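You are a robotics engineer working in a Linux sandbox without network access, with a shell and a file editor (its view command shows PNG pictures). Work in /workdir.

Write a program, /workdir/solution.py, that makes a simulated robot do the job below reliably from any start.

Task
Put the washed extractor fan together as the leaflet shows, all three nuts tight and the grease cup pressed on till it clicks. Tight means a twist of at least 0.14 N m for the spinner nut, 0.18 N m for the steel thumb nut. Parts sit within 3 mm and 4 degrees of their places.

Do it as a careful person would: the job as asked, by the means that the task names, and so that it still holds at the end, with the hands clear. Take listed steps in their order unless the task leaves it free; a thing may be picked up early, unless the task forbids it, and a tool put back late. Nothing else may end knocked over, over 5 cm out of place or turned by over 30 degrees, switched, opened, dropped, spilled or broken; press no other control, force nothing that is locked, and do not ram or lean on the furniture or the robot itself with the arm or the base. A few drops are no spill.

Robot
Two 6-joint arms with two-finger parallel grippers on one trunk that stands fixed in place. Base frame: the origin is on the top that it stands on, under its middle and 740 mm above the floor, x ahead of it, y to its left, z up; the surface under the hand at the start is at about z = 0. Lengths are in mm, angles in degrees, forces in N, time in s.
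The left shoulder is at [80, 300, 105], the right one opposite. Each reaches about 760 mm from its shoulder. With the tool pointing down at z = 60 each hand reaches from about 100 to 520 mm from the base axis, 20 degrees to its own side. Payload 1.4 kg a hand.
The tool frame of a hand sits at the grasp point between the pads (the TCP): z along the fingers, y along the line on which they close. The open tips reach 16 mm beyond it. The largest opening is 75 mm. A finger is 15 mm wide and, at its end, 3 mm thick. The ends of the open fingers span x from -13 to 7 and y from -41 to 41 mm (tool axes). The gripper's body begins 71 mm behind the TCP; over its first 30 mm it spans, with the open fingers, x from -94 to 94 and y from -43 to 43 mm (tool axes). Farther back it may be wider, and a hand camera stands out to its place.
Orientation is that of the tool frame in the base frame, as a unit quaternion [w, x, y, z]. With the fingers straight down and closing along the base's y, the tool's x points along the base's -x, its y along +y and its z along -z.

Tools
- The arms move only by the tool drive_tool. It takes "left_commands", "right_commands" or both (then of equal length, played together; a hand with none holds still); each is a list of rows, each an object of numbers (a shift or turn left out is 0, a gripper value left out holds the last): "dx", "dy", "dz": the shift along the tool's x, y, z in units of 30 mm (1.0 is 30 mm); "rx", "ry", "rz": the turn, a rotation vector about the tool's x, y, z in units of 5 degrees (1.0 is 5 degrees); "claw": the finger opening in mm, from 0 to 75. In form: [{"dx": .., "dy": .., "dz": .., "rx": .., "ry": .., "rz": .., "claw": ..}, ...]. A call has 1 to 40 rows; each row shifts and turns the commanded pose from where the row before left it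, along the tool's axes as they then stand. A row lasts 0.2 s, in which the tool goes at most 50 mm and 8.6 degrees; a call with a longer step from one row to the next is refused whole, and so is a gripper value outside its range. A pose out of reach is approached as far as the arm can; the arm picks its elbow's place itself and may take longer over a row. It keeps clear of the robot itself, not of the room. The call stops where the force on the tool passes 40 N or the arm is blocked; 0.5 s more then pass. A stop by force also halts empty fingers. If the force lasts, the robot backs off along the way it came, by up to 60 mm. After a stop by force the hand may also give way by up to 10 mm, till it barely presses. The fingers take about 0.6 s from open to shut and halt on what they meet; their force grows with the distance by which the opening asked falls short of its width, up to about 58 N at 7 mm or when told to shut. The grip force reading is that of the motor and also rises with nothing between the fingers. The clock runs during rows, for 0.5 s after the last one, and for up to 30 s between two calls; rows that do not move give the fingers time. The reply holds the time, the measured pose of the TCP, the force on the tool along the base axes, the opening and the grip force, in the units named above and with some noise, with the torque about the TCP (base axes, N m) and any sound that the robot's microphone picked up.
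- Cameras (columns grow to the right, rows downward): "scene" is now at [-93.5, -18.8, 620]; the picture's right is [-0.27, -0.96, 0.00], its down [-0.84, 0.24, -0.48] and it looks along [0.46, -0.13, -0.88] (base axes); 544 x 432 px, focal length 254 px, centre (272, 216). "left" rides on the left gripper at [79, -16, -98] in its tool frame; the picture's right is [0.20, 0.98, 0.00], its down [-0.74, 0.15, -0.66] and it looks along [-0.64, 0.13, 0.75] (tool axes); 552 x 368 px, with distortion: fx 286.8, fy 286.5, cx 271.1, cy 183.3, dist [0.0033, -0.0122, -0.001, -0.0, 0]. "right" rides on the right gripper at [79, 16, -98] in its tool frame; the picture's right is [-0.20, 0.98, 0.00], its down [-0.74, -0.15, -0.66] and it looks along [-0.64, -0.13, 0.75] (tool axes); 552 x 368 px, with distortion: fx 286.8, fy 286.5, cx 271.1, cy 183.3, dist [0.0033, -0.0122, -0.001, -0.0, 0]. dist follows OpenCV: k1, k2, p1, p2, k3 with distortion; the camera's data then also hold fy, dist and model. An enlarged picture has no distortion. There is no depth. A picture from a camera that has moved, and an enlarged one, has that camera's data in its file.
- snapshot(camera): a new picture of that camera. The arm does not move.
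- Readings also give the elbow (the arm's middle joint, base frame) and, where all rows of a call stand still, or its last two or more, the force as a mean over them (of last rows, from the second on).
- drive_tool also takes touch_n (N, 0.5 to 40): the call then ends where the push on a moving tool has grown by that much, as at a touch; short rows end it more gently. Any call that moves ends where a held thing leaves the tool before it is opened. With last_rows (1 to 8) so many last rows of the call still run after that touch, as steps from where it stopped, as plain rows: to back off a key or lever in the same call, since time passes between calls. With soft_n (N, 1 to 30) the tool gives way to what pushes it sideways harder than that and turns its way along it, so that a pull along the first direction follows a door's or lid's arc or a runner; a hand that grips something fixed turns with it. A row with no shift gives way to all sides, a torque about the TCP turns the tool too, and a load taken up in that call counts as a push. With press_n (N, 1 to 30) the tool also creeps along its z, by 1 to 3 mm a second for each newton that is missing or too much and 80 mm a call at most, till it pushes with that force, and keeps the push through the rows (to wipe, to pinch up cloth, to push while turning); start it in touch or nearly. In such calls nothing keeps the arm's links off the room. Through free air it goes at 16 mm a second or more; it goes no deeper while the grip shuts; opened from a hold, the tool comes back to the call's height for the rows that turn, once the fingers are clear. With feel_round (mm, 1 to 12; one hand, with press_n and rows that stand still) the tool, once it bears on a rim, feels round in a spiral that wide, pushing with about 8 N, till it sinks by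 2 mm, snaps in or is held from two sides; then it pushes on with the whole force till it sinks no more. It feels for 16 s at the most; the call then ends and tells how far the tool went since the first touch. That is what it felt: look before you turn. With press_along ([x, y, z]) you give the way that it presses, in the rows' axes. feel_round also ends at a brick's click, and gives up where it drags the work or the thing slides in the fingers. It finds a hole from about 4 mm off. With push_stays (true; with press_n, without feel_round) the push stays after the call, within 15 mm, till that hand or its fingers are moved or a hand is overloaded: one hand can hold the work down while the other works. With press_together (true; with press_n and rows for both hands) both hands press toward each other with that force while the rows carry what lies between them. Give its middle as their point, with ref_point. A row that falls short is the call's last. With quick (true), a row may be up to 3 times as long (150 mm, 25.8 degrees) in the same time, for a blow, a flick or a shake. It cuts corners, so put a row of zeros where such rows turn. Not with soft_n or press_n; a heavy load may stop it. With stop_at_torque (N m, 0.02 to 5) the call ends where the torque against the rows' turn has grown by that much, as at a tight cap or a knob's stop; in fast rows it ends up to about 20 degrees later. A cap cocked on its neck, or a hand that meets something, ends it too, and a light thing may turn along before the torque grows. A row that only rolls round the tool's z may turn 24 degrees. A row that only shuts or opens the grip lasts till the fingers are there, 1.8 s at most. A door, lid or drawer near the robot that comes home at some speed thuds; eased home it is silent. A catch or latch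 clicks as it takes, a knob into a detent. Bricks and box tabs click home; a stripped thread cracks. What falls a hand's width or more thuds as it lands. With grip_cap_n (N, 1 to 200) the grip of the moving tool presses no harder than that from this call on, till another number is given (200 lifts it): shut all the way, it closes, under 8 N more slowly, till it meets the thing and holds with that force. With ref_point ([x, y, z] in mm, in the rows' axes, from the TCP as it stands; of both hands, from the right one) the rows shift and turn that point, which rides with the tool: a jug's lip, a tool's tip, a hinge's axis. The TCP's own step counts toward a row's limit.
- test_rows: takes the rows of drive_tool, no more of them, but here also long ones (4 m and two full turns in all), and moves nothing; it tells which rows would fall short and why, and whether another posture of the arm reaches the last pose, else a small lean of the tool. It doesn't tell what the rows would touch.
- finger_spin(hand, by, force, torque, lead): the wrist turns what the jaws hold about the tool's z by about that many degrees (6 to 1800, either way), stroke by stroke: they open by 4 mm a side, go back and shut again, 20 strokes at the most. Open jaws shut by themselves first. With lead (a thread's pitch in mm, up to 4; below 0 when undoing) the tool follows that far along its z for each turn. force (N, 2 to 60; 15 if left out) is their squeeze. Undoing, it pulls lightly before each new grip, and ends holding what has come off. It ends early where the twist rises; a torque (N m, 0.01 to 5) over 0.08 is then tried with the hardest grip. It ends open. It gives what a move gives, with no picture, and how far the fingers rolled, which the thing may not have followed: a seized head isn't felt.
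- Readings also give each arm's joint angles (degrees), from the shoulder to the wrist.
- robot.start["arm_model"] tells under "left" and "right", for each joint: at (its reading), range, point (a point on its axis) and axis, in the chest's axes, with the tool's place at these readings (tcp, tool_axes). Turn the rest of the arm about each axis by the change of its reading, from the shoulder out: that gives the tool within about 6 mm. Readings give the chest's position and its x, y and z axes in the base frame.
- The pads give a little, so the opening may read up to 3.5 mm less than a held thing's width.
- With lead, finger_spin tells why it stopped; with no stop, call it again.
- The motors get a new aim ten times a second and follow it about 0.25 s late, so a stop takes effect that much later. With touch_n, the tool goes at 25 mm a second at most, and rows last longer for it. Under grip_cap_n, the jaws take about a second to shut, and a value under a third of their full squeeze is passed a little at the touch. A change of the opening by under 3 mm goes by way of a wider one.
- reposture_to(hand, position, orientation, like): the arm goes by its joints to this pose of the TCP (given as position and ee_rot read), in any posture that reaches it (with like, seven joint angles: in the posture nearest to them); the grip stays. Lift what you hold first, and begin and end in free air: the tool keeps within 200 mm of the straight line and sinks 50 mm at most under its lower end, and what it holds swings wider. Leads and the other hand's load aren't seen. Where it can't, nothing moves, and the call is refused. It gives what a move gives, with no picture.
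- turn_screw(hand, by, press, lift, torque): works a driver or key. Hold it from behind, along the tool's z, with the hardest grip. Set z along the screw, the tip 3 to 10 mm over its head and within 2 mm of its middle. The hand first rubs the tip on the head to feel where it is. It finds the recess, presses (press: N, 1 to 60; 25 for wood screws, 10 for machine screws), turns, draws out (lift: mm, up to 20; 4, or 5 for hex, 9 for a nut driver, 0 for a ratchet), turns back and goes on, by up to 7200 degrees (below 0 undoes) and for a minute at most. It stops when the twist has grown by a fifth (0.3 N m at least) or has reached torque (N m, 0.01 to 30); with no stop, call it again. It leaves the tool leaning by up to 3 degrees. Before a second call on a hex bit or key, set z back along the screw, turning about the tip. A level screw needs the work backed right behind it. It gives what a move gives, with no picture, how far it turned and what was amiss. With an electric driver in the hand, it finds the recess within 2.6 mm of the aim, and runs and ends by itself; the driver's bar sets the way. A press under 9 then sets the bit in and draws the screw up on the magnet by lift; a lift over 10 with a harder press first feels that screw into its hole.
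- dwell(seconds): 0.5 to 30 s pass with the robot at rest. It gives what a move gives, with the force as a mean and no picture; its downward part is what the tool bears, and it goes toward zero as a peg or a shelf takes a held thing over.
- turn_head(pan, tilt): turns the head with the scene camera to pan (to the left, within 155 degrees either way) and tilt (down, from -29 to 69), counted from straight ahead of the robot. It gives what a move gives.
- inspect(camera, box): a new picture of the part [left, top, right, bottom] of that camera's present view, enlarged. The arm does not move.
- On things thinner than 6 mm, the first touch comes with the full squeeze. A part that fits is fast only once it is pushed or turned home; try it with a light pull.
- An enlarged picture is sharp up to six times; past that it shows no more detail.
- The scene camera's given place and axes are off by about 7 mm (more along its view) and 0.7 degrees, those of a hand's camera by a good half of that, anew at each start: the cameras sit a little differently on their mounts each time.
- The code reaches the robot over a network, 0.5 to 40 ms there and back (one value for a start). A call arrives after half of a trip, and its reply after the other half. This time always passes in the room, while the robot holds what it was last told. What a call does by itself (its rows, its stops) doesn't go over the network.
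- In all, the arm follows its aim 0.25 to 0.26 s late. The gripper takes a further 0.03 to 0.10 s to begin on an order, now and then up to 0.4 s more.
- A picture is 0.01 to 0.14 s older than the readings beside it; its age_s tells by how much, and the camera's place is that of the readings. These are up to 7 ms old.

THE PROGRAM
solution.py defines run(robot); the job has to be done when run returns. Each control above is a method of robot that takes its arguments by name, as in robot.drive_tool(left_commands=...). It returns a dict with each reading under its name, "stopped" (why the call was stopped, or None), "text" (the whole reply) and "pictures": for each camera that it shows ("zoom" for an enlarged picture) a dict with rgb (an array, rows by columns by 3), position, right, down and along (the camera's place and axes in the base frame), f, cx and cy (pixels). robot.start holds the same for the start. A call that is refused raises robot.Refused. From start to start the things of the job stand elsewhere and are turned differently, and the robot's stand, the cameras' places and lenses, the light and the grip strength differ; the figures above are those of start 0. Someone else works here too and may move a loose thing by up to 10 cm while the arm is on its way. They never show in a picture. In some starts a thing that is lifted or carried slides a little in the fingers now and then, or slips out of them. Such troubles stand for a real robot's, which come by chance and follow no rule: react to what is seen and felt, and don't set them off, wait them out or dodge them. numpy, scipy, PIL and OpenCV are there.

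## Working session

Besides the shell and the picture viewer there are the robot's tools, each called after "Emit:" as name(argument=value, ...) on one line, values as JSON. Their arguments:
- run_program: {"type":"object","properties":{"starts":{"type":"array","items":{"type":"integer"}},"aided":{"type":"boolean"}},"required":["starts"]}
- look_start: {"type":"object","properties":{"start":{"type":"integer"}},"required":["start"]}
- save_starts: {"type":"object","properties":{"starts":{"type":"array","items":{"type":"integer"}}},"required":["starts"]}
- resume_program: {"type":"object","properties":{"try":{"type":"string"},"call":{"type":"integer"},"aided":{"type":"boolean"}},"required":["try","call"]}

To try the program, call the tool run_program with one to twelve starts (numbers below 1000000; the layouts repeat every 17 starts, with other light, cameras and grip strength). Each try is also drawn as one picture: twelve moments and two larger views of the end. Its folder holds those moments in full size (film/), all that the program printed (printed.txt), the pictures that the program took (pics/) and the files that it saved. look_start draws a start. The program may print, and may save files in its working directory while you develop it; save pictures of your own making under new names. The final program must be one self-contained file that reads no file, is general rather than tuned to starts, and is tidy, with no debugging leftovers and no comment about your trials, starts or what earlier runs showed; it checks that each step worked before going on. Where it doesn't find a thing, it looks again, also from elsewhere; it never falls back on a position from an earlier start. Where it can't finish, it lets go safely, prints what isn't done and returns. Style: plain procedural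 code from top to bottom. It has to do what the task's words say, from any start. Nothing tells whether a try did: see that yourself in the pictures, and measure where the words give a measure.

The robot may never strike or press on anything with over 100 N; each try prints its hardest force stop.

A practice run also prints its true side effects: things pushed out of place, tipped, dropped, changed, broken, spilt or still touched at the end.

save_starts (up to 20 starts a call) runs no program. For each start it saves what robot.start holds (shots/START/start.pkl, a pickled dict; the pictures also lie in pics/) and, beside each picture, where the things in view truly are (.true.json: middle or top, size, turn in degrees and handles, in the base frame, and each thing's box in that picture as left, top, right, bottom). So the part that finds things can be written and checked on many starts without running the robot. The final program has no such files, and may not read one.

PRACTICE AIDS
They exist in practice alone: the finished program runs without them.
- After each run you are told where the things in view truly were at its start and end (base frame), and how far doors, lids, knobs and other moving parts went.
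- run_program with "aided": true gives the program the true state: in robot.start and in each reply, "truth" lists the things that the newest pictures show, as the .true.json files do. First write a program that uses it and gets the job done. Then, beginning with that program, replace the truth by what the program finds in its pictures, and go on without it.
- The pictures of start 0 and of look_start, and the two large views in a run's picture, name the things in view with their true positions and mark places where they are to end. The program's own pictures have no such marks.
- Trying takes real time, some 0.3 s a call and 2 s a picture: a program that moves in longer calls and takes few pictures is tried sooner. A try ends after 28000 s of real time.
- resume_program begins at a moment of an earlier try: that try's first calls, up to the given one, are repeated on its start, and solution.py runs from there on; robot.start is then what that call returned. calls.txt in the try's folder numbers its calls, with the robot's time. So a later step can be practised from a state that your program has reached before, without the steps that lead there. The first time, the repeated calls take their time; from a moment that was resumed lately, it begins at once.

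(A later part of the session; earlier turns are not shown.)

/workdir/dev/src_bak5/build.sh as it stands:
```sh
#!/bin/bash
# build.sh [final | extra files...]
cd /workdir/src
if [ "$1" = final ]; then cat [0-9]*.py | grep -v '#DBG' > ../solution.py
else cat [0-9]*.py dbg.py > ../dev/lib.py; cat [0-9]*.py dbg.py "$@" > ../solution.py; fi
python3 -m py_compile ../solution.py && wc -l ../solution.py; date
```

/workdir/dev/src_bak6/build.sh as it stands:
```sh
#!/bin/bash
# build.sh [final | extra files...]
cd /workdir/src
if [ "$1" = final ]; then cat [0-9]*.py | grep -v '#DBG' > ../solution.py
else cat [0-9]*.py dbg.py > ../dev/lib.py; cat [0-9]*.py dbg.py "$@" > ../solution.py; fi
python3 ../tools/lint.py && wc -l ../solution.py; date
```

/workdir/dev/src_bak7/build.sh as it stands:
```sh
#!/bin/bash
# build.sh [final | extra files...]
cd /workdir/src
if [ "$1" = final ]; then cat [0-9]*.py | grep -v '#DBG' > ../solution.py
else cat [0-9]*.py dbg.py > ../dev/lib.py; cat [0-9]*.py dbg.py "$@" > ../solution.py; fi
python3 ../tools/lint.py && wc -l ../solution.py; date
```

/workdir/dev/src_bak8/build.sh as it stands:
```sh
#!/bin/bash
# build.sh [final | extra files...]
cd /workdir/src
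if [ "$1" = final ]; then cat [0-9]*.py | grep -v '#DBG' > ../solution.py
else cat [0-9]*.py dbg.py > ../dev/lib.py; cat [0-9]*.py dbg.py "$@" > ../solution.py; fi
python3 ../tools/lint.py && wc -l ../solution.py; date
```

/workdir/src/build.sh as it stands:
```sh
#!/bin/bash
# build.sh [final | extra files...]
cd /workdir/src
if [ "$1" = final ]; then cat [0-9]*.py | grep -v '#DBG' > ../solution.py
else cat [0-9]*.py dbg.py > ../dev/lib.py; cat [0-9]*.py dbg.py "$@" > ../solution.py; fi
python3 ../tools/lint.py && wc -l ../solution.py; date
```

```bash
cd /workdir && grep -h "rose " runs/04[01]*/log.txt | awk '{print $(NF-1), $NF, $0}' | sort -n | head -8; src/build.sh final && cp solution.py dev/final_042.py; sed -n 1,700p solution.py
```

```text
13.81 22 [920 1106s]    rose thumb 1 13.81 22
15.56 22 [672 803s]    rose guard 15.56 22
16.66 22 [736 861s]    rose guard 16.66 22
16.66 22 [994 1188s]    rose thumb 2 16.66 22
16.72 22 [614 722s]    rose guard 16.72 22
16.79 22 [702 825s]    rose guard 16.79 22
16.81 22 [519 632s]    rose cowl 16.81 22
16.99 22 [166 158s]    rose spacer 16.99 22
2020 ../solution.py
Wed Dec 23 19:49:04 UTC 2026
"""Puts the extractor fan together: spacer, wheel, spinner nut, cowl, guard, thumb nuts, grease cup.

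Every part is found by fitting its outline to the edges in pictures. The arms' readings are
corrected by a calibration made at the start against the motor plate. Poses are 4 x 4 matrices,
lengths are in mm and angles in degrees.
"""
import itertools
import re

import cv2
import numpy as np
from numpy.linalg import inv
from scipy.spatial.transform import Rotation

S = {}  # all that is known of the robot and the things, filled by run()

SIDE = {'left': 1.0, 'right': -1.0}
OTHER = {'left': 'right', 'right': 'left'}
UP = np.array([0.0, 0.0, 1.0])
DOWN = np.diag([-1.0, 1.0, -1.0])
TCP_FROM_WRIST = np.array([44.0, 0.0, 166.3])
UPPER_ARM, FOREARM = 264.0, np.array([-60.0, 0.0, 245.0])


def demand(condition, mishap):
    if not condition:
        raise RuntimeError(mishap)


# ---------------------------------------------------------------- geometry

def norm(v):
    return np.linalg.norm(v, axis=-1)


def unit(v):
    return np.asarray(v, float) / (norm(v)[..., None] + 1e-12)


def wrap(angle, period=360.0):
    return (angle + period / 2) % period - period / 2


def heading(v):
    return float(np.degrees(np.arctan2(v[1], v[0])))


def rot(vector):
    return cv2.Rodrigues(np.radians(np.asarray(vector, float)))[0]


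def rx(angle):
    return rot([angle, 0, 0])


def ry(angle):
    return rot([0, angle, 0])


def rz(angle):
    return rot([0, 0, angle])


def turn_of(T):
    return np.degrees(Rotation.from_matrix(T[:3, :3]).as_rotvec())


def swing(a, b):
    """The shortest rotation that takes direction a to direction b."""
    axis = np.cross(unit(a), unit(b))
    if norm(axis) < 1e-9:
        axis = np.cross(a, [0.6, 0.8, 0.0]) * 1e-9
    return rot(unit(axis * 1e9) * np.degrees(np.arctan2(norm(axis), unit(a) @ unit(b))))


def tilt_of(T, up=UP):
    return float(np.degrees(np.arccos(np.clip(T[:3, 2] @ up, -1, 1))))


def pose(R=np.eye(3), p=(0, 0, 0)):
    T = np.eye(4)
    T[:3, :3], T[:3, 3] = R, p
    return T


def shift(x=0.0, y=0.0, z=0.0):
    return pose(p=(x, y, z))


def step(x):
    """The pose of a small shift x[:3] and turn x[3:]."""
    return pose(rot(x[3:6]), x[:3])


def apply(T, points):
    return np.asarray(points, float) @ T[:3, :3].T + T[:3, 3]


def blend(A, B, t):
    return pose(A[:3, :3] @ rot(t * turn_of(inv(A) @ B)), A[:3, 3] + t * (B[:3, 3] - A[:3, 3]))


def grid(xs, ys, zs):
    return np.array(list(itertools.product(xs, ys, zs)), float)


def ring(radius, z, count, x=0.0, y=0.0):
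    a = np.linspace(0, 2 * np.pi, count, endpoint=False)
    return np.stack([x + radius * np.cos(a), y + radius * np.sin(a), np.full(count, float(z))], 1)


# ---------------------------------------------------------------- the arms' kinematics
# Joints q: swivel, shoulder, elbow, wrist pitch, wrist side lean, roll.

def arm_base(hand):
    return np.array([60.0, 300.0 * SIDE[hand], 0.0])


def nearest_hands(point):
    return sorted(S['calibration'], key=lambda hand: norm(point - arm_base(hand)))


def links(hand, q):
    shoulder = pose(rz(q[0]), arm_base(hand)) @ pose(ry(q[1]), [20, 0, 105])
    elbow = shoulder @ pose(ry(q[2]), [0, 0, UPPER_ARM])
    wrist = elbow @ pose(ry(q[3] - 180), FOREARM)
    flange = wrist @ pose(rx(q[4]) @ rz(q[5]) @ DOWN, [0, 0, -74])
    return shoulder, elbow, wrist, flange, flange @ pose(p=TCP_FROM_WRIST)


def forward(hand, q):
    return links(hand, q)[-1]


def inverse(hand, T):
    """Joints for a tool pose as the motors read it; out of reach, the elbow comes out straight."""
    flange = T[:3, 3] - T[:3, :3] @ TCP_FROM_WRIST - arm_base(hand)
    swivel = heading(flange)
    M = rz(-swivel) @ T[:3, :3] @ DOWN
    pitch = np.arctan2(M[0, 2], M[2, 2])
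    out = norm(flange[:2]) + 74 * np.sin(pitch) - 20
    high = flange[2] + 74 * np.cos(pitch) - 105
    fore = norm(FOREARM)
    bend = np.arccos(np.clip((out ** 2 + high ** 2 - UPPER_ARM ** 2 - fore ** 2) / (2 * UPPER_ARM * fore), -1, 1))
    shoulder = np.arctan2(out, high) - np.arctan2(fore * np.sin(bend), UPPER_ARM + fore * np.cos(bend))
    elbow = bend - np.arctan2(FOREARM[0], FOREARM[2])
    rest = [shoulder, elbow, pitch + np.pi - shoulder - elbow,
            np.arcsin(np.clip(-M[1, 2], -1, 1)), np.arctan2(M[1, 0], M[1, 1])]
    return np.array([swivel, *np.degrees(rest)])


def leeway(q):
    """How far the joints are from the nearest end of their ranges."""
    return min(140 - abs(q[0]), q[1] + 88, 118 - q[1], 175 - q[2], (q[2] - 28) / 2,
               88 - abs(q[3]), 88 - abs(q[4]), 118 - abs(q[5]))


def footing(hand, errors):
    base = pose(p=arm_base(hand))
    return base @ step(errors[6:12]) @ inv(base)


def true_tool(hand, q, errors=None):
    """Where the tool truly is. errors: six joint offsets, the arm's footing, the tool's seat."""
    e = S['errors'][hand] if errors is None else errors
    return footing(hand, e) @ forward(hand, q + e[:6]) @ step(e[12:18])


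def joints_for(hand, T):
    """The joint readings at which the tool truly has pose T."""
    e = S['errors'][hand]
    return inverse(hand, inv(footing(hand, e)) @ T @ inv(step(e[12:18]))) - e[:6]


def joints_now(hand):
    return S['q'][hand] + [S['play'][hand], 0, 0, 0, 0, 0]


def tool_now(hand):
    return true_tool(hand, joints_now(hand))


# ---------------------------------------------------------------- the shapes of things
# circles: (x, y, radius, z); walls: (x, y, radius, foot, top); lines: pairs of points;
# solids, which hide what is behind them: (x, y, inner radius, radius, foot, top).

def rectangle(x0, y0, x1, y1, z):
    corners = [(x0, y0, z), (x1, y0, z), (x1, y1, z), (x0, y1, z)]
    return [(corners[i - 1], corners[i]) for i in range(4)]


def repeated(lines, count):
    return [tuple(np.array(line) @ rz(360 * k / count).T) for k in range(count) for line in lines]


BOARD_TOP, STUD_X = 8.0, 99.0
BLADE = np.array([(24, -11.4, 0), (58, -21, 0), (63, -19.6, 0), (70.5, -7, 0), (68.7, 8.5, 0),
                  (64, 20.3, 0), (59, 20.7, 0), (24, 11.3, 0)]) @ rx(22.7).T + [0, 0, 11]
POSTS = (STUD_X, -STUD_X)
SHAPES = {
    'board': dict(radius=478, height=8, lines=rectangle(-160, -450, 160, 450, 7.5)),
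    'leaflet': dict(lines=rectangle(-210, 0, 210, 300, 0)),
    'plate': dict(
        radius=152, height=120,
        circles=[(0, 0, 77.2, 15.2), (0, 0, 33.7, 12.2), (0, 0, 33.7, 31.6), (0, 0, 30, 36),
                 (0, 0, 3.75, 75.4), (0, 0, 2, 90)]
        + [(x, 0, r, z) for x in POSTS for r, z in ((6.35, 12.2), (6.35, 101.5), (2, 120))],
        walls=[(0, 0, 33.7, 12, 31.6), (0, 0, 3.75, 36, 75.4), (0, 0, 2.9, 76, 88.5)]
        + [(x, 0, r, a, b) for x in POSTS for r, a, b in ((6.35, 12, 101.5), (2.9, 102, 118.5))],
        lines=rectangle(-115, -100, 115, 100, 9.7) + rectangle(-45.1, -97.8, 45.1, -83.1, 12.2),
        solids=[(0, 0, -9, 33.7, 12.2, 31.6), (0, 0, -9, 30, 12, 36), (0, 0, -9, 3.75, 36, 75.4), (0, 0, -9, 2.9, 75, 89)]
        + [(x, 0, -9, r, a, b) for x in POSTS for r, a, b in ((6.35, 12.2, 101.5), (2.9, 101, 119))]),
    'spacer': dict(
        radius=12, height=10,
        circles=[(0, 0, 12, 0.3), (0, 0, 12, 9.5), (0, 0, 5.4, 10), (0, 0, 4.4, 8.8)],
        walls=[(0, 0, 12, 0.5, 9.5)],
        solids=[(0, 0, -9, 12, 0.3, 8.8), (0, 0, 5.4, 12, 0.3, 9.5)]),
    'wheel': dict(
        radius=72, height=32,
        circles=[(0, 0, 20, 29.8), (0, 0, 18, 32), (0, 0, 4.2, 32)],
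        walls=[(0, 0, 20, 20, 29.8)],
        lines=repeated([BLADE[i:i + 2] for i in (0, 2, 4, 6)], 5),
        solids=[(0, 0, -9, 20, 0, 29.8), (0, 0, -9, 18, 0, 32)],
        veils=[(x, y, -9, size, 11 - size / 3, 11 + size / 3) for r, size in ((33, 13), (54, 19)) for x, y, _ in ring(r, 0, 5)]),
    'spinner': dict(
        radius=15, height=20,
        circles=[(0, 0, 14.95, 0.6), (0, 0, 14.75, 15), (0, 0, 10.1, 20), (0, 0, 4.1, 0.6)],
        walls=[(0, 0, 14.95, 0.6, 14)],
        solids=[(0, 0, -9, 14.8, 0.6, 15), (0, 0, -9, 10.1, 0.6, 20)]),
    'cowl': dict(
        radius=82.5, height=90,
        circles=[(0, 0, r, z) for r in (80.6, 78.8) for z in (0, 90)],
        walls=[(0, 0, 81.2, 2, 88)],
        solids=[(0, 0, 78.8, 80.6, 0, 90)]),
    'guard': dict(
        radius=110, height=20,
        circles=[(0, 0, 85, 4.3), (0, 0, 85, 0), (0, 0, 79, 4.3), (0, 0, 20.3, 20.2), (0, 0, 29.9, 5)]
        + [(x, 0, r, z) for x in POSTS for r, z in ((11, 5), (11, 0), (4, 5))],
        walls=[(0, 0, 22, 5, 18)],
        lines=repeated([((32, y, 4), (77, y, 4)) for y in (-1.5, 1.5)], 8),
        solids=[(0, 0, -9, 22, 0, 18), (0, 0, -9, 20.3, 0, 20.2), (0, 0, 79, 85, 0, 4.3)] + [(x, 0, 4, 11, 0, 5) for x in POSTS],
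        veils=[(0, 0, -9, 85, 0, 4.3)]),
    'thumb': dict(
        radius=13, height=16,
        circles=[(0, 0, 12.72, 5), (0, 0, 12.72, 16), (0, 0, 3.35, 16), (0, 0, 3.35, 0), (0, 0, 7.9, 0), (0, 0, 7.9, 5)],
        walls=[(0, 0, 12.72, 5, 16), (0, 0, 7.9, 0, 5)],
        solids=[(0, 0, -9, 12.72, 5, 16), (0, 0, -9, 7.9, 0, 16)]),
    'cup': dict(
        radius=27, height=32,
        circles=[(0, 0, 27, 0.4), (0, 0, 27, 28.9), (0, 0, 24, 32), (0, 0, 22.4, 0.4)],
        walls=[(0, 0, 27, 0.4, 28.9)],
        solids=[(0, 0, -9, 27, 0.4, 28.9), (0, 0, -9, 24, 0.4, 32)]),
}
CAMERA_MOUNT = {'left': pose(rot([-34.36, -28.02, 74.77]), [79.5, -16.2, -97.2]),
                'right': pose(rot([-29.48, -36.3, 96.84]), [79.5, 16.2, -97.7])}
FINGER_TIP = np.array([-0.5, 0.0, 16.0])
FINGER_SLICES = [(-7, 6, 3, 16), (-30, 6, 7.5, -11), (-68, 6, 28, -60), (-75, 6, 28, -75)]  # x from, x to, thickness, z


def finger_shape(hand, width):
    """The fingers' edges that the hand's camera sees."""
    lines = []
    for side in (1, -1):
        edges = [((5.9, 3.6, 12), (5.8, 7.2, -8)), ((6, 8.9, -14), (6, 23.1, -48)), ((7.6, 0.3, 13.7), (7.6, 1.8, 13.7))]
        if width / 2 - side * CAMERA_MOUNT[hand][1, 3] > 4:
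            edges += [((-8.5, 0, 14), (-42, 1.55, -25)), ((-2.8, 0, 16), (4.2, 0, 16))]
        else:
            edges += [((2.2, 0, 12), (7.4, 2.8, -45))]
        lines += [(np.array(edge) + [-0.1, width / 2, 0]) * [1, side, 1] for edge in edges]
    return dict(lines=lines)


def finger_blocks(width):
    """The corners of the convex pieces that make up the two fingers."""
    return [np.array([(x, side * (width / 2 + y), z) for x0, x1, thick, z in pair for x in (x0, x1) for y in (0, thick)])
            for side in (1, -1) for pair in zip(FINGER_SLICES, FINGER_SLICES[1:])]


def kind(name):
    return name.split()[0]


def shape_of(name):
    return SHAPES[kind(name)]


def cover(name):
    """A shape that only hides what lies behind it."""
    return dict(veils=shape_of(name)['solids'] + shape_of(name).get('veils', []))


def hull(name):
    shape = shape_of(name)
    if name == 'plate':
        return np.array([a for a, _ in shape['lines'][:4]] + [(x, 0, 120) for x in POSTS])
    radius = 85 if name == 'guard' else shape['radius']
    count = 8 if radius < 30 else 24
    ears = [ring(11, 0, 6, x) for x in POSTS] if name == 'guard' else []
    inner = [ring(r, 0, 16) for r in (20, 45, 65)] if name in ('guard', 'wheel') else []
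    return np.vstack([ring(radius, 0, count), ring(radius, shape['height'], count)] + ears + inner)


def middle(name, T):
    return apply(T, [0, 0, shape_of(name)['height'] / 2])


# ---------------------------------------------------------------- pictures and outline fitting

FACINGS = ring(1, 0, 12)[:6, :2]


def pixels(picture, points):
    """Image places of points given in the camera's frame."""
    return points[..., :2] / np.maximum(points[..., 2:], 5.0) * picture['f'] + [picture['cx'], picture['cy']]


def ray(picture, uv):
    uv = (np.asarray(uv, float) - [picture['cx'], picture['cy']]) / picture['f']
    return np.concatenate([uv, np.ones(uv.shape[:-1] + (1,))], -1)


def project(picture, points):
    return pixels(picture, apply(inv(picture['pose']), points))


def at_height(picture, uv, z):
    way, eye = ray(picture, uv) @ picture['pose'][:3, :3].T, picture['pose'][:3, 3]
    return eye + way * ((z - eye[2]) / np.minimum(way[..., 2:], -1e-3))


def sample(image, uv):
    return cv2.remap(image, uv[..., 0].astype(np.float32), uv[..., 1].astype(np.float32), cv2.INTER_LINEAR)


def camera_now(camera):
    return S['scene'] if camera == 'scene' else tool_now(camera) @ S['mount'][camera]


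def robot_blocks(hand, whole):
    """Convex pieces of a hand, and with whole of its arm too, in the room's frame."""
    T = tool_now(hand)
    blocks = [apply(T, block) for block in finger_blocks(S['read'][hand + '_grip_width'])]
    if whole:
        eye, cube = T @ CAMERA_MOUNT[hand], grid((-4, 4), (-4, 4), (-4, 4))
        blocks += [apply(T, grid((-94, 6), (-45, 45), (-66, -84))), apply(eye, grid((-11, 11), (-11, 11), (-3, -28))),
                   apply(T, np.vstack([ring(32, z, 10, -44) for z in (-84, -200)])),
                   np.vstack([apply(eye, cube - 15 * UP), apply(T, cube + [-20, 0, -105])])]
        frames = links(hand, S['q'][hand] + S['errors'][hand][:6])[:4]
        joints = apply(footing(hand, S['errors'][hand]), [arm_base(hand) + 35 * UP] + [frame[:3, 3] for frame in frames])
        ball = np.vstack([ring(42, 0, 8), ring(30, 30, 6), ring(30, -30, 6)])
        blocks += [np.vstack([a + ball, b + ball]) for a, b in zip(joints, joints[1:])]
    return blocks


def mask_robot(picture):
    camera, mask = picture['camera'], np.zeros(picture['rgb'].shape[:2], np.uint8)
    for hand in (SIDE if camera == 'scene' else [camera]):
        for block in robot_blocks(hand, camera == 'scene'):
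            points = apply(inv(picture['pose']), block)
            if points[:, 2].max() > 20:
                corners = cv2.convexHull(np.clip(pixels(picture, points), -2e4, 2e4).astype(np.int32))
                cv2.fillConvexPoly(mask, corners, 1)
    rim = 2 * int(2 + picture['f'] * (0.002 if camera == 'scene' else 0.004)) + 1
    return cv2.dilate(mask, np.ones((rim, rim), np.uint8)) > 0


def add_gradients(picture):
    """Adds each colour's gradients, in hundredths, and the strength of the grain."""
    image = cv2.GaussianBlur(np.sqrt(picture['rgb'].astype(np.float32) + 8), (0, 0), 0.9) * 2000
    picture['gx'] = np.int16(cv2.Scharr(image, cv2.CV_32F, 1, 0) / 32)
    picture['gy'] = np.int16(cv2.Scharr(image, cv2.CV_32F, 0, 1) / 32)
    picture['grain'] = max(0.25, float(np.median(abs(picture['gx'][::3, ::3]))) / 100)
    return picture


def photo(camera, points, spare=0.0):
    """An enlarged picture round these points of the room, with so many mm to spare."""
    full = S['start']['pictures'][camera]
< truncated lines 389-411 >
...)):
        far = np.hypot(eye[0] - x, eye[1] - y)
        for side in (1, -1) if far > radius + 1 else ():
            a = np.arctan2(eye[1] - y, eye[0] - x) + side * np.arccos(radius / far)
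            lines.append([(x + radius * np.cos(a), y + radius * np.sin(a), z) for z in (foot, top)])
    for a, b in np.array(lines, float):
        count = int(np.clip(norm(b - a) / spacing, 2, 60))
        points.append(a + (b - a) * (np.arange(count)[:, None] + 0.5) / count)
        ways.append(np.tile(unit(b - a), (count, 1)))
    return np.vstack(points), np.vstack(ways), np.repeat(np.arange(len(points)), [len(p) for p in points])


def hidden(solids, eye, points, grow):
    """Which points lie behind one of these upright tubes or cylinders."""
    if not solids:
        return np.zeros(len(points), bool)
    x, y, inner, outer, foot, top = np.array(solids, float).T[:, :, None]
    vx, vy, vz = (eye - points).T
    vz = np.where(abs(vz) < 1e-6, 1e-6, vz)
    ta, tb = (foot - grow - points[:, 2]) / vz, (top + grow - points[:, 2]) / vz
    t0, t1 = np.clip(np.minimum(ta, tb), 0, 1), np.clip(np.maximum(ta, tb), 0, 1)
    px, py = points[:, 0] - x, points[:, 1] - y
    closest = np.clip(-(px * vx + py * vy) / (vx ** 2 + vy ** 2 + 1e-9), t0, t1)
    near, first, last = (np.hypot(px + t * vx, py + t * vy) for t in (closest, t0, t1))
    return ((t1 > t0) & (near < outer + grow) & (np.maximum(first, last) > inner - grow)).any(0)


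def visible(picture, shape, M, others=()):
    """The edge points of a shape at pose M in the camera that are in sight, with image places and normals."""
    eye = inv(M)[:3, 3]
    points, ways, edge = outline(shape, eye, 5 * norm(eye) / picture['f'])
    seen = apply(M, points)
    uv = pixels(picture, seen)
    along = unit(pixels(picture, apply(M, points + 0.1 * ways)) - uv)
    keep = ~hidden(shape.get('solids'), eye, points, -0.15)
    whole = max(keep.sum(), 1)
    keep &= (seen[:, 2] > 20) & (uv > 4).all(1) & (uv < np.array(picture['mask'].shape[::-1]) - 5).all(1)
    keep[keep] = ~picture['mask'][uv[keep, 1].astype(int), uv[keep, 0].astype(int)]
    for other, N in others:
        keep &= ~hidden(other.get('solids', []) + other.get('veils', []), inv(N)[:3, 3], apply(inv(N), seen), 0.8)
    return points[keep], uv[keep], along[keep, ::-1] * [1, -1], edge[keep], keep.sum() / whole


def edges_near(picture, uv, normals, reach):
    """Offsets along the normals, and strengths, of the picture's edges that run the same way."""
    offsets = np.arange(-reach - 1, reach + 2.0)
    along = normals[:, ::-1] * [-1, 1]
    gx = gy = 0
    for side in (-2, 0, 2):
        places = uv[:, None] + offsets[None, :, None] * normals[:, None] + side * along[:, None]
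        gx, gy = gx + sample(picture['gx'], places) / np.float32(300), gy + sample(picture['gy'], places) / np.float32(300)
    across, lengthwise = (np.sqrt(((gx * d[:, None, :1] + gy * d[:, None, 1:]) ** 2).mean(2)) for d in (normals, along))
    a, b, c = across[:, :-2], across[:, 1:-1], across[:, 2:]
    peak = (b > a) & (b >= c) & (b > 0.4 + 1.5 * picture['grain']) & (lengthwise[:, 1:-1] < 0.5 * b)
    strength = np.where(peak, b * b / (b * b + (1.5 + 3 * picture['grain']) ** 2), 0)
    return offsets[1:-1] + np.where(peak, 0.5 * (a - c) / np.minimum(a - 2 * b + c, -1e-6), 0), strength


def align(layers, sigma, reach, x=None, rounds=7):
    """Fits unknowns x, of prior spread sigma, so that the layers' outlines lie on the pictures' edges.

    A layer is (picture, shape, function from x to the shape's pose in the camera); edges are sought
    from reach mm away. Gives x and for each layer its marks: the share of its points that lie on
    an edge, the share of them that is in sight, and the length of clear edge that it explains, by facing."""
    sigma = np.asarray(sigma, float)
    x = np.zeros(len(sigma)) if x is None else np.array(x, float)
    for turn in range(rounds):
        poses = [place(x) for _, _, place in layers]
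        terms, marks = [], [(0.0, 0.0, np.zeros(len(FACINGS)))] * len(layers)
        for i, (picture, shape, place) in enumerate(layers):
            if 'circles' not in shape and 'lines' not in shape:
                continue
            others = [(o[1], N) for j, (o, N) in enumerate(zip(layers, poses)) if j != i and o[0] is picture]
            points, uv, normals, edge, share = visible(picture, shape, poses[i], others)
            if len(points) < 8:
                continue
            per_mm = picture['f'] / np.median(apply(poses[i], points)[:, 2])
            finest = max(0.8, 0.2 * per_mm)
            width = finest * max(1, reach * per_mm / finest) ** max(0, 1 - turn / max(rounds - 2, 1))
            J = np.stack([((pixels(picture, apply(place(x + 0.01 * e), points)) - uv) * normals).sum(1) * 100
                          for e in np.eye(len(x))], 1)
            variance = 3 * width ** 2 + np.bincount(edge)[edge] * (0.1 * per_mm) ** 2
            length = 5 / per_mm / np.exp(-0.5 * (norm(uv[:, None] - uv) / 2) ** 2).sum(1) if turn == rounds - 1 else 0
            offsets, strength = edges_near(picture, uv, normals, int(2.5 * width + 2))
            terms.append((i, share, 2 * length * (FACINGS @ normals.T) ** 2, J, width, variance, offsets, strength))
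        change = np.zeros(len(x))
        for _ in range(3):
            A, b = np.diag(1 / sigma ** 2), -x / sigma ** 2
            for i, share, lengths, J, width, variance, offsets, strength in terms:
                pull = strength * np.exp(-0.5 * ((offsets - (J @ change)[:, None]) / width) ** 2)
                total = pull.sum(1)
                weight = 1 / (total + 0.2) / variance
                A += J.T @ (J * (weight * total)[:, None])
                b += J.T @ (weight * (pull * offsets).sum(1))
                marks[i] = (float((total > 0.15).mean()), float(share), lengths @ (np.minimum(total, 1) - 0.3))
            change = np.linalg.solve(A, b)
        x += change
    return x, marks


def edge_field(picture, blur):
    """Edge directions as doubled angles, in thousandths, so that an outline can be slid over them."""
    if 'edges' not in picture:
        xx, yy, xy = (np.einsum('ijk,ijk->ij', picture[a], picture[b], dtype=np.float32)
                      for a, b in (('gx', 'gx'), ('gy', 'gy'), ('gx', 'gy')))
        scale = ~picture['mask'] / (xx + yy + np.float32(3 * (150 + 400 * picture['grain']) ** 2)) * 1000
        picture['edges'] = cv2.merge([np.int16((xx - yy) * scale), np.int16(2 * xy * scale)])
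    if picture.get('blur') != blur:
        picture['blur'], picture['field'] = blur, cv2.GaussianBlur(picture['edges'], (0, 0), blur)
    return picture['field']


def slide(picture, shape, M, reach, others=(), blur=1.5, even=False):
    """How well a shape's outline matches the picture at every shift of up to reach pixels.

    With even, edges of all directions count alike, however long they are."""
    _, uv, normals, _, _ = visible(picture, shape, M, others)
    size = 2 * reach + 1
    if not len(uv):
        return np.zeros((size, size))
    low, (a, b) = np.rint(uv.min(0)), normals.T
    u, v = np.rint(uv - low).astype(int).T
    weight = 1 / ((normals @ normals.T) ** 6).sum(1, keepdims=True) if even else np.ones(1)
    doubled = np.float32(np.stack([a * a - b * b, 2 * a * b], 1) * weight / (1000 * weight.mean() * (len(uv) + 10)))
    window = cv2.warpAffine(edge_field(picture, blur), np.c_[np.eye(2), reach - low],
                            (u.max() + size, v.max() + size), flags=cv2.INTER_NEAREST)
    if reach < 20:
        patches = np.lib.stride_tricks.sliding_window_view(window, (size, size), (0, 1))[v, u]
        return np.tensordot(doubled, patches, 2)
    stencil = np.zeros((v.max() + 1, u.max() + 1, 2), np.float32)
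    np.add.at(stencil, (v, u), doubled)
    return cv2.matchTemplate(np.float32(window), stencil, cv2.TM_CCORR)


def best_shift(score):
    v, u = np.unravel_index(score.argmax(), score.shape)
    return np.array([u, v]) - len(score) // 2


def slid(picture, shape, M, reach, others=()):
    """The pose M, in the camera, moved across the view by up to reach mm to where the outline fits best."""
    centre = apply(M, [0, 0, shape.get('height', 0) / 2])
    per_mm = picture['f'] / max(centre[2], 60)
    moved = best_shift(slide(picture, shape, M, int(min(reach * per_mm, 150)) + 1, others))
    return shift(*moved / per_mm) @ M


def seen_at(picture, T):
    return lambda x, M=inv(picture['pose']) @ T: M


def scenery(picture, skip):
    """Layers for the things that may stand in the way of the view."""
    places = {**S['at'], **{name: tool_now(hand) @ S['grip'][hand] for hand, name in S['held'].items() if name}}
    return [(picture, cover(name), seen_at(picture, T)) for name, T in places.items() if name not in (*skip, 'leaflet')]


# ---------------------------------------------------------------- moving the arms

STIFFNESS = np.array([80.0, 80.0, 80.0, 10.0, 10.0, 10.0])  # N m a radian
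SWIVEL_PLAY = 0.14
WEIGHT = {'spacer': 0.05, 'wheel': 1.0, 'spinner': 0.15, 'cowl': 1.0, 'guard': 1.0, 'thumb': 0.35, 'cup': 0.2}  # N
PARKED = {hand: np.array([0.0, -40.0, 95.0, 50.0, 0.0, -100.0 * side]) for hand, side in SIDE.items()}
STRETCHED = {hand: np.array([0.0, 15.0, 45.0, 45.0, 0.0, -100.0 * side]) for hand, side in SIDE.items()}
READY = np.array([0.0, -25.0, 85.0, 72.0, 0.0, 0.0])


def take_readings(reply):
    S['read'] = reply
    for hand, side in SIDE.items():
        j = reply[hand + '_joint angles']
        q = np.array([-side * j[0], j[1], j[3], j[4], side * (j[5] - 90), side * j[6]])
        tcp = forward(hand, q)[:3, 3]
        J = np.stack([(forward(hand, q + 0.1 * e)[:3, 3] - tcp) * 10 for e in np.eye(6)], 1)
        q = q + J.T @ np.linalg.solve(J @ J.T + 12 * np.eye(3), reply[hand + '_position'] - tcp)
        turned = q[0] - S['q'].get(hand, q)[0]
        S['play'][hand] = float(np.clip(S['play'].get(hand, 0) - turned, -SWIVEL_PLAY, SWIVEL_PLAY))
        S['q'][hand] = q


def act(name, **arguments):
    try:
        reply = getattr(S['robot'], name)(**arguments)
    except S['robot'].Refused as refusal:
        raise RuntimeError('%s was refused: %s' % (name, refusal))
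    if 'left_position' in reply:
        take_readings(reply)
    for sound in re.findall('click|snap|pop', reply['text'].partition('heard')[2]):
        S['clicked'] = sound != 'pop' and (S['clicked'] or 'cup' in S['held'].values())
    return reply


def opening(hand):
    return S['read'][hand + '_grip_width']


def strain(hand, q, point, force, twist=0.0):
    """How far the aim must lie from the joints q for an upward force at a point of the tool and a twist about the upright."""
    T = forward(hand, q)
    moves = [forward(hand, q + 0.1 * e) @ inv(T) for e in np.eye(6)]
    work = [force * (apply(M @ T, point) - apply(T, point))[2] / 1000 + twist * M[1, 0] for M in moves]
    return np.degrees(np.array(work) / np.radians(0.1) / STIFFNESS)


def dead_band(hand):
    """By how much friction keeps each joint short of its aim."""
    reach = norm((S['read'][hand + '_position'] - arm_base(hand))[:2])
    return np.array([0.25, 0.11 + reach / 740, 0.45, 0.4, 0.36, 0.33])


def sag(hand, q):
    name = S['held'][hand]
    return strain(hand, q, middle(name, S['grip'][hand]), WEIGHT[kind(name)]) if name else np.zeros(6)


def set_aim(hand, q):
    """Commands joints close to the present ones outright, not as a step from the last command; tells whether the robot took them."""
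    T, side = forward(hand, q), SIDE[hand]
    try:
        act('reposture_to', hand=hand, position=T[:3, 3].tolist(),
            orientation=np.roll(Rotation.from_matrix(T[:3, :3]).as_quat(), 1).tolist(),
            like=np.array([-side * q[0], q[1], 0, q[2], q[3], 90 + side * q[4], side * q[5]]).tolist())
    except RuntimeError:
        return False
    return True


def aim_of(hand):
    """The joints as commanded; at the start and after a call that was cut short they are set anew."""
    if S['aim'][hand] is None:
        q = S['q'][hand] + sag(hand, S['q'][hand])
        S['aim'][hand] = q if set_aim(hand, q) else S['q'][hand]
    return S['aim'][hand]


def lead_of(hand):
    """By how much the joints' aim pulls against their friction."""
    return aim_of(hand) - S['q'][hand] - sag(hand, S['q'][hand])


def row_between(A, B):
    D = inv(A) @ B
    return dict(zip(('dx', 'dy', 'dz', 'rx', 'ry', 'rz'), np.r_[D[:3, 3] / 30, turn_of(D) / 5].tolist()))


def drive(hand, aims, pace=30.0, spin=7.5, claw=None, rest=0, **options):
    """Commands these joints one after another, at most pace mm and spin degrees a row.

    False where turning a nut was cut short; any other stop is an error."""
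    corners = [aim_of(hand)] + list(aims)
    way = corners[:1]
    for a, b in zip(corners, corners[1:]):
        way += list(np.linspace(a, b, int(abs(b - a).max() / 4) + 2)[1:])
    poses = [forward(hand, q) for q in way]
    clock = np.cumsum([0] + [max(norm(B[:3, 3] - A[:3, 3]) / pace, norm(turn_of(inv(A) @ B)) / spin, 1e-6)
                             for A, B in zip(poses, poses[1:])])
    poses = [forward(hand, [np.interp(t, clock, joint) for joint in np.transpose(way)])
             for t in np.linspace(0, clock[-1], int(clock[-1]) + 2)]
    rows = [row_between(A, B) if aims else {} for A, B in zip(poses, poses[1:])] + [{} for _ in range(rest)]
    if claw is not None:
        rows[0]['claw'] = float(np.clip(claw, 0, 75))
    if spin > 8.5:
        options['quick'] = True
    for first in range(0, len(rows), 40):
        S['aim'][hand] = None
        reply = act('drive_tool', **{hand + '_commands': rows[first:first + 40]}, **options)
        if 'stop_at_torque' in options and any(word in (reply['stopped'] or '') for word in ('torque', 'held thing')):
            return False
        demand(not reply['stopped'], reply['stopped'])
        demand('out of reach' not in reply['text'], 'the %s arm fell short' % hand)
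    S['aim'][hand] = way[-1]
    return True


def follow(hand, way, pace=30.0, push=0.0, **options):
    """Takes the joints along a way, each aimed a little ahead against its friction, pushing down by so many N."""
    band = dead_band(hand)
    aims, lead, last = [], np.clip(lead_of(hand), -band, band), S['q'][hand]
    for q in way:
        lead = np.clip(lead + 4 * (q - last), -0.85 * band, 0.85 * band)
        aims.append(q + lead + sag(hand, q) + (strain(hand, q, FINGER_TIP, -push) if push else 0))
        last = q
    return drive(hand, aims, pace, **options)


def straight(hand, A, B):
    count = int(max(norm(B[:3, 3] - A[:3, 3]) / 4, norm(turn_of(inv(A) @ B)) / 5)) + 1
    return [joints_for(hand, blend(A, B, (k + 1) / count)) for k in range(count)]


def glide(hand, T, pace=10.0, **options):
    return follow(hand, straight(hand, tool_now(hand), T), pace, **options)


def lean_on(hand, lead, **options):
    """Aims the joints so far from where they are."""
    aim_of(hand)
    drive(hand, [S['q'][hand] + sag(hand, S['q'][hand]) + lead], **options)
```

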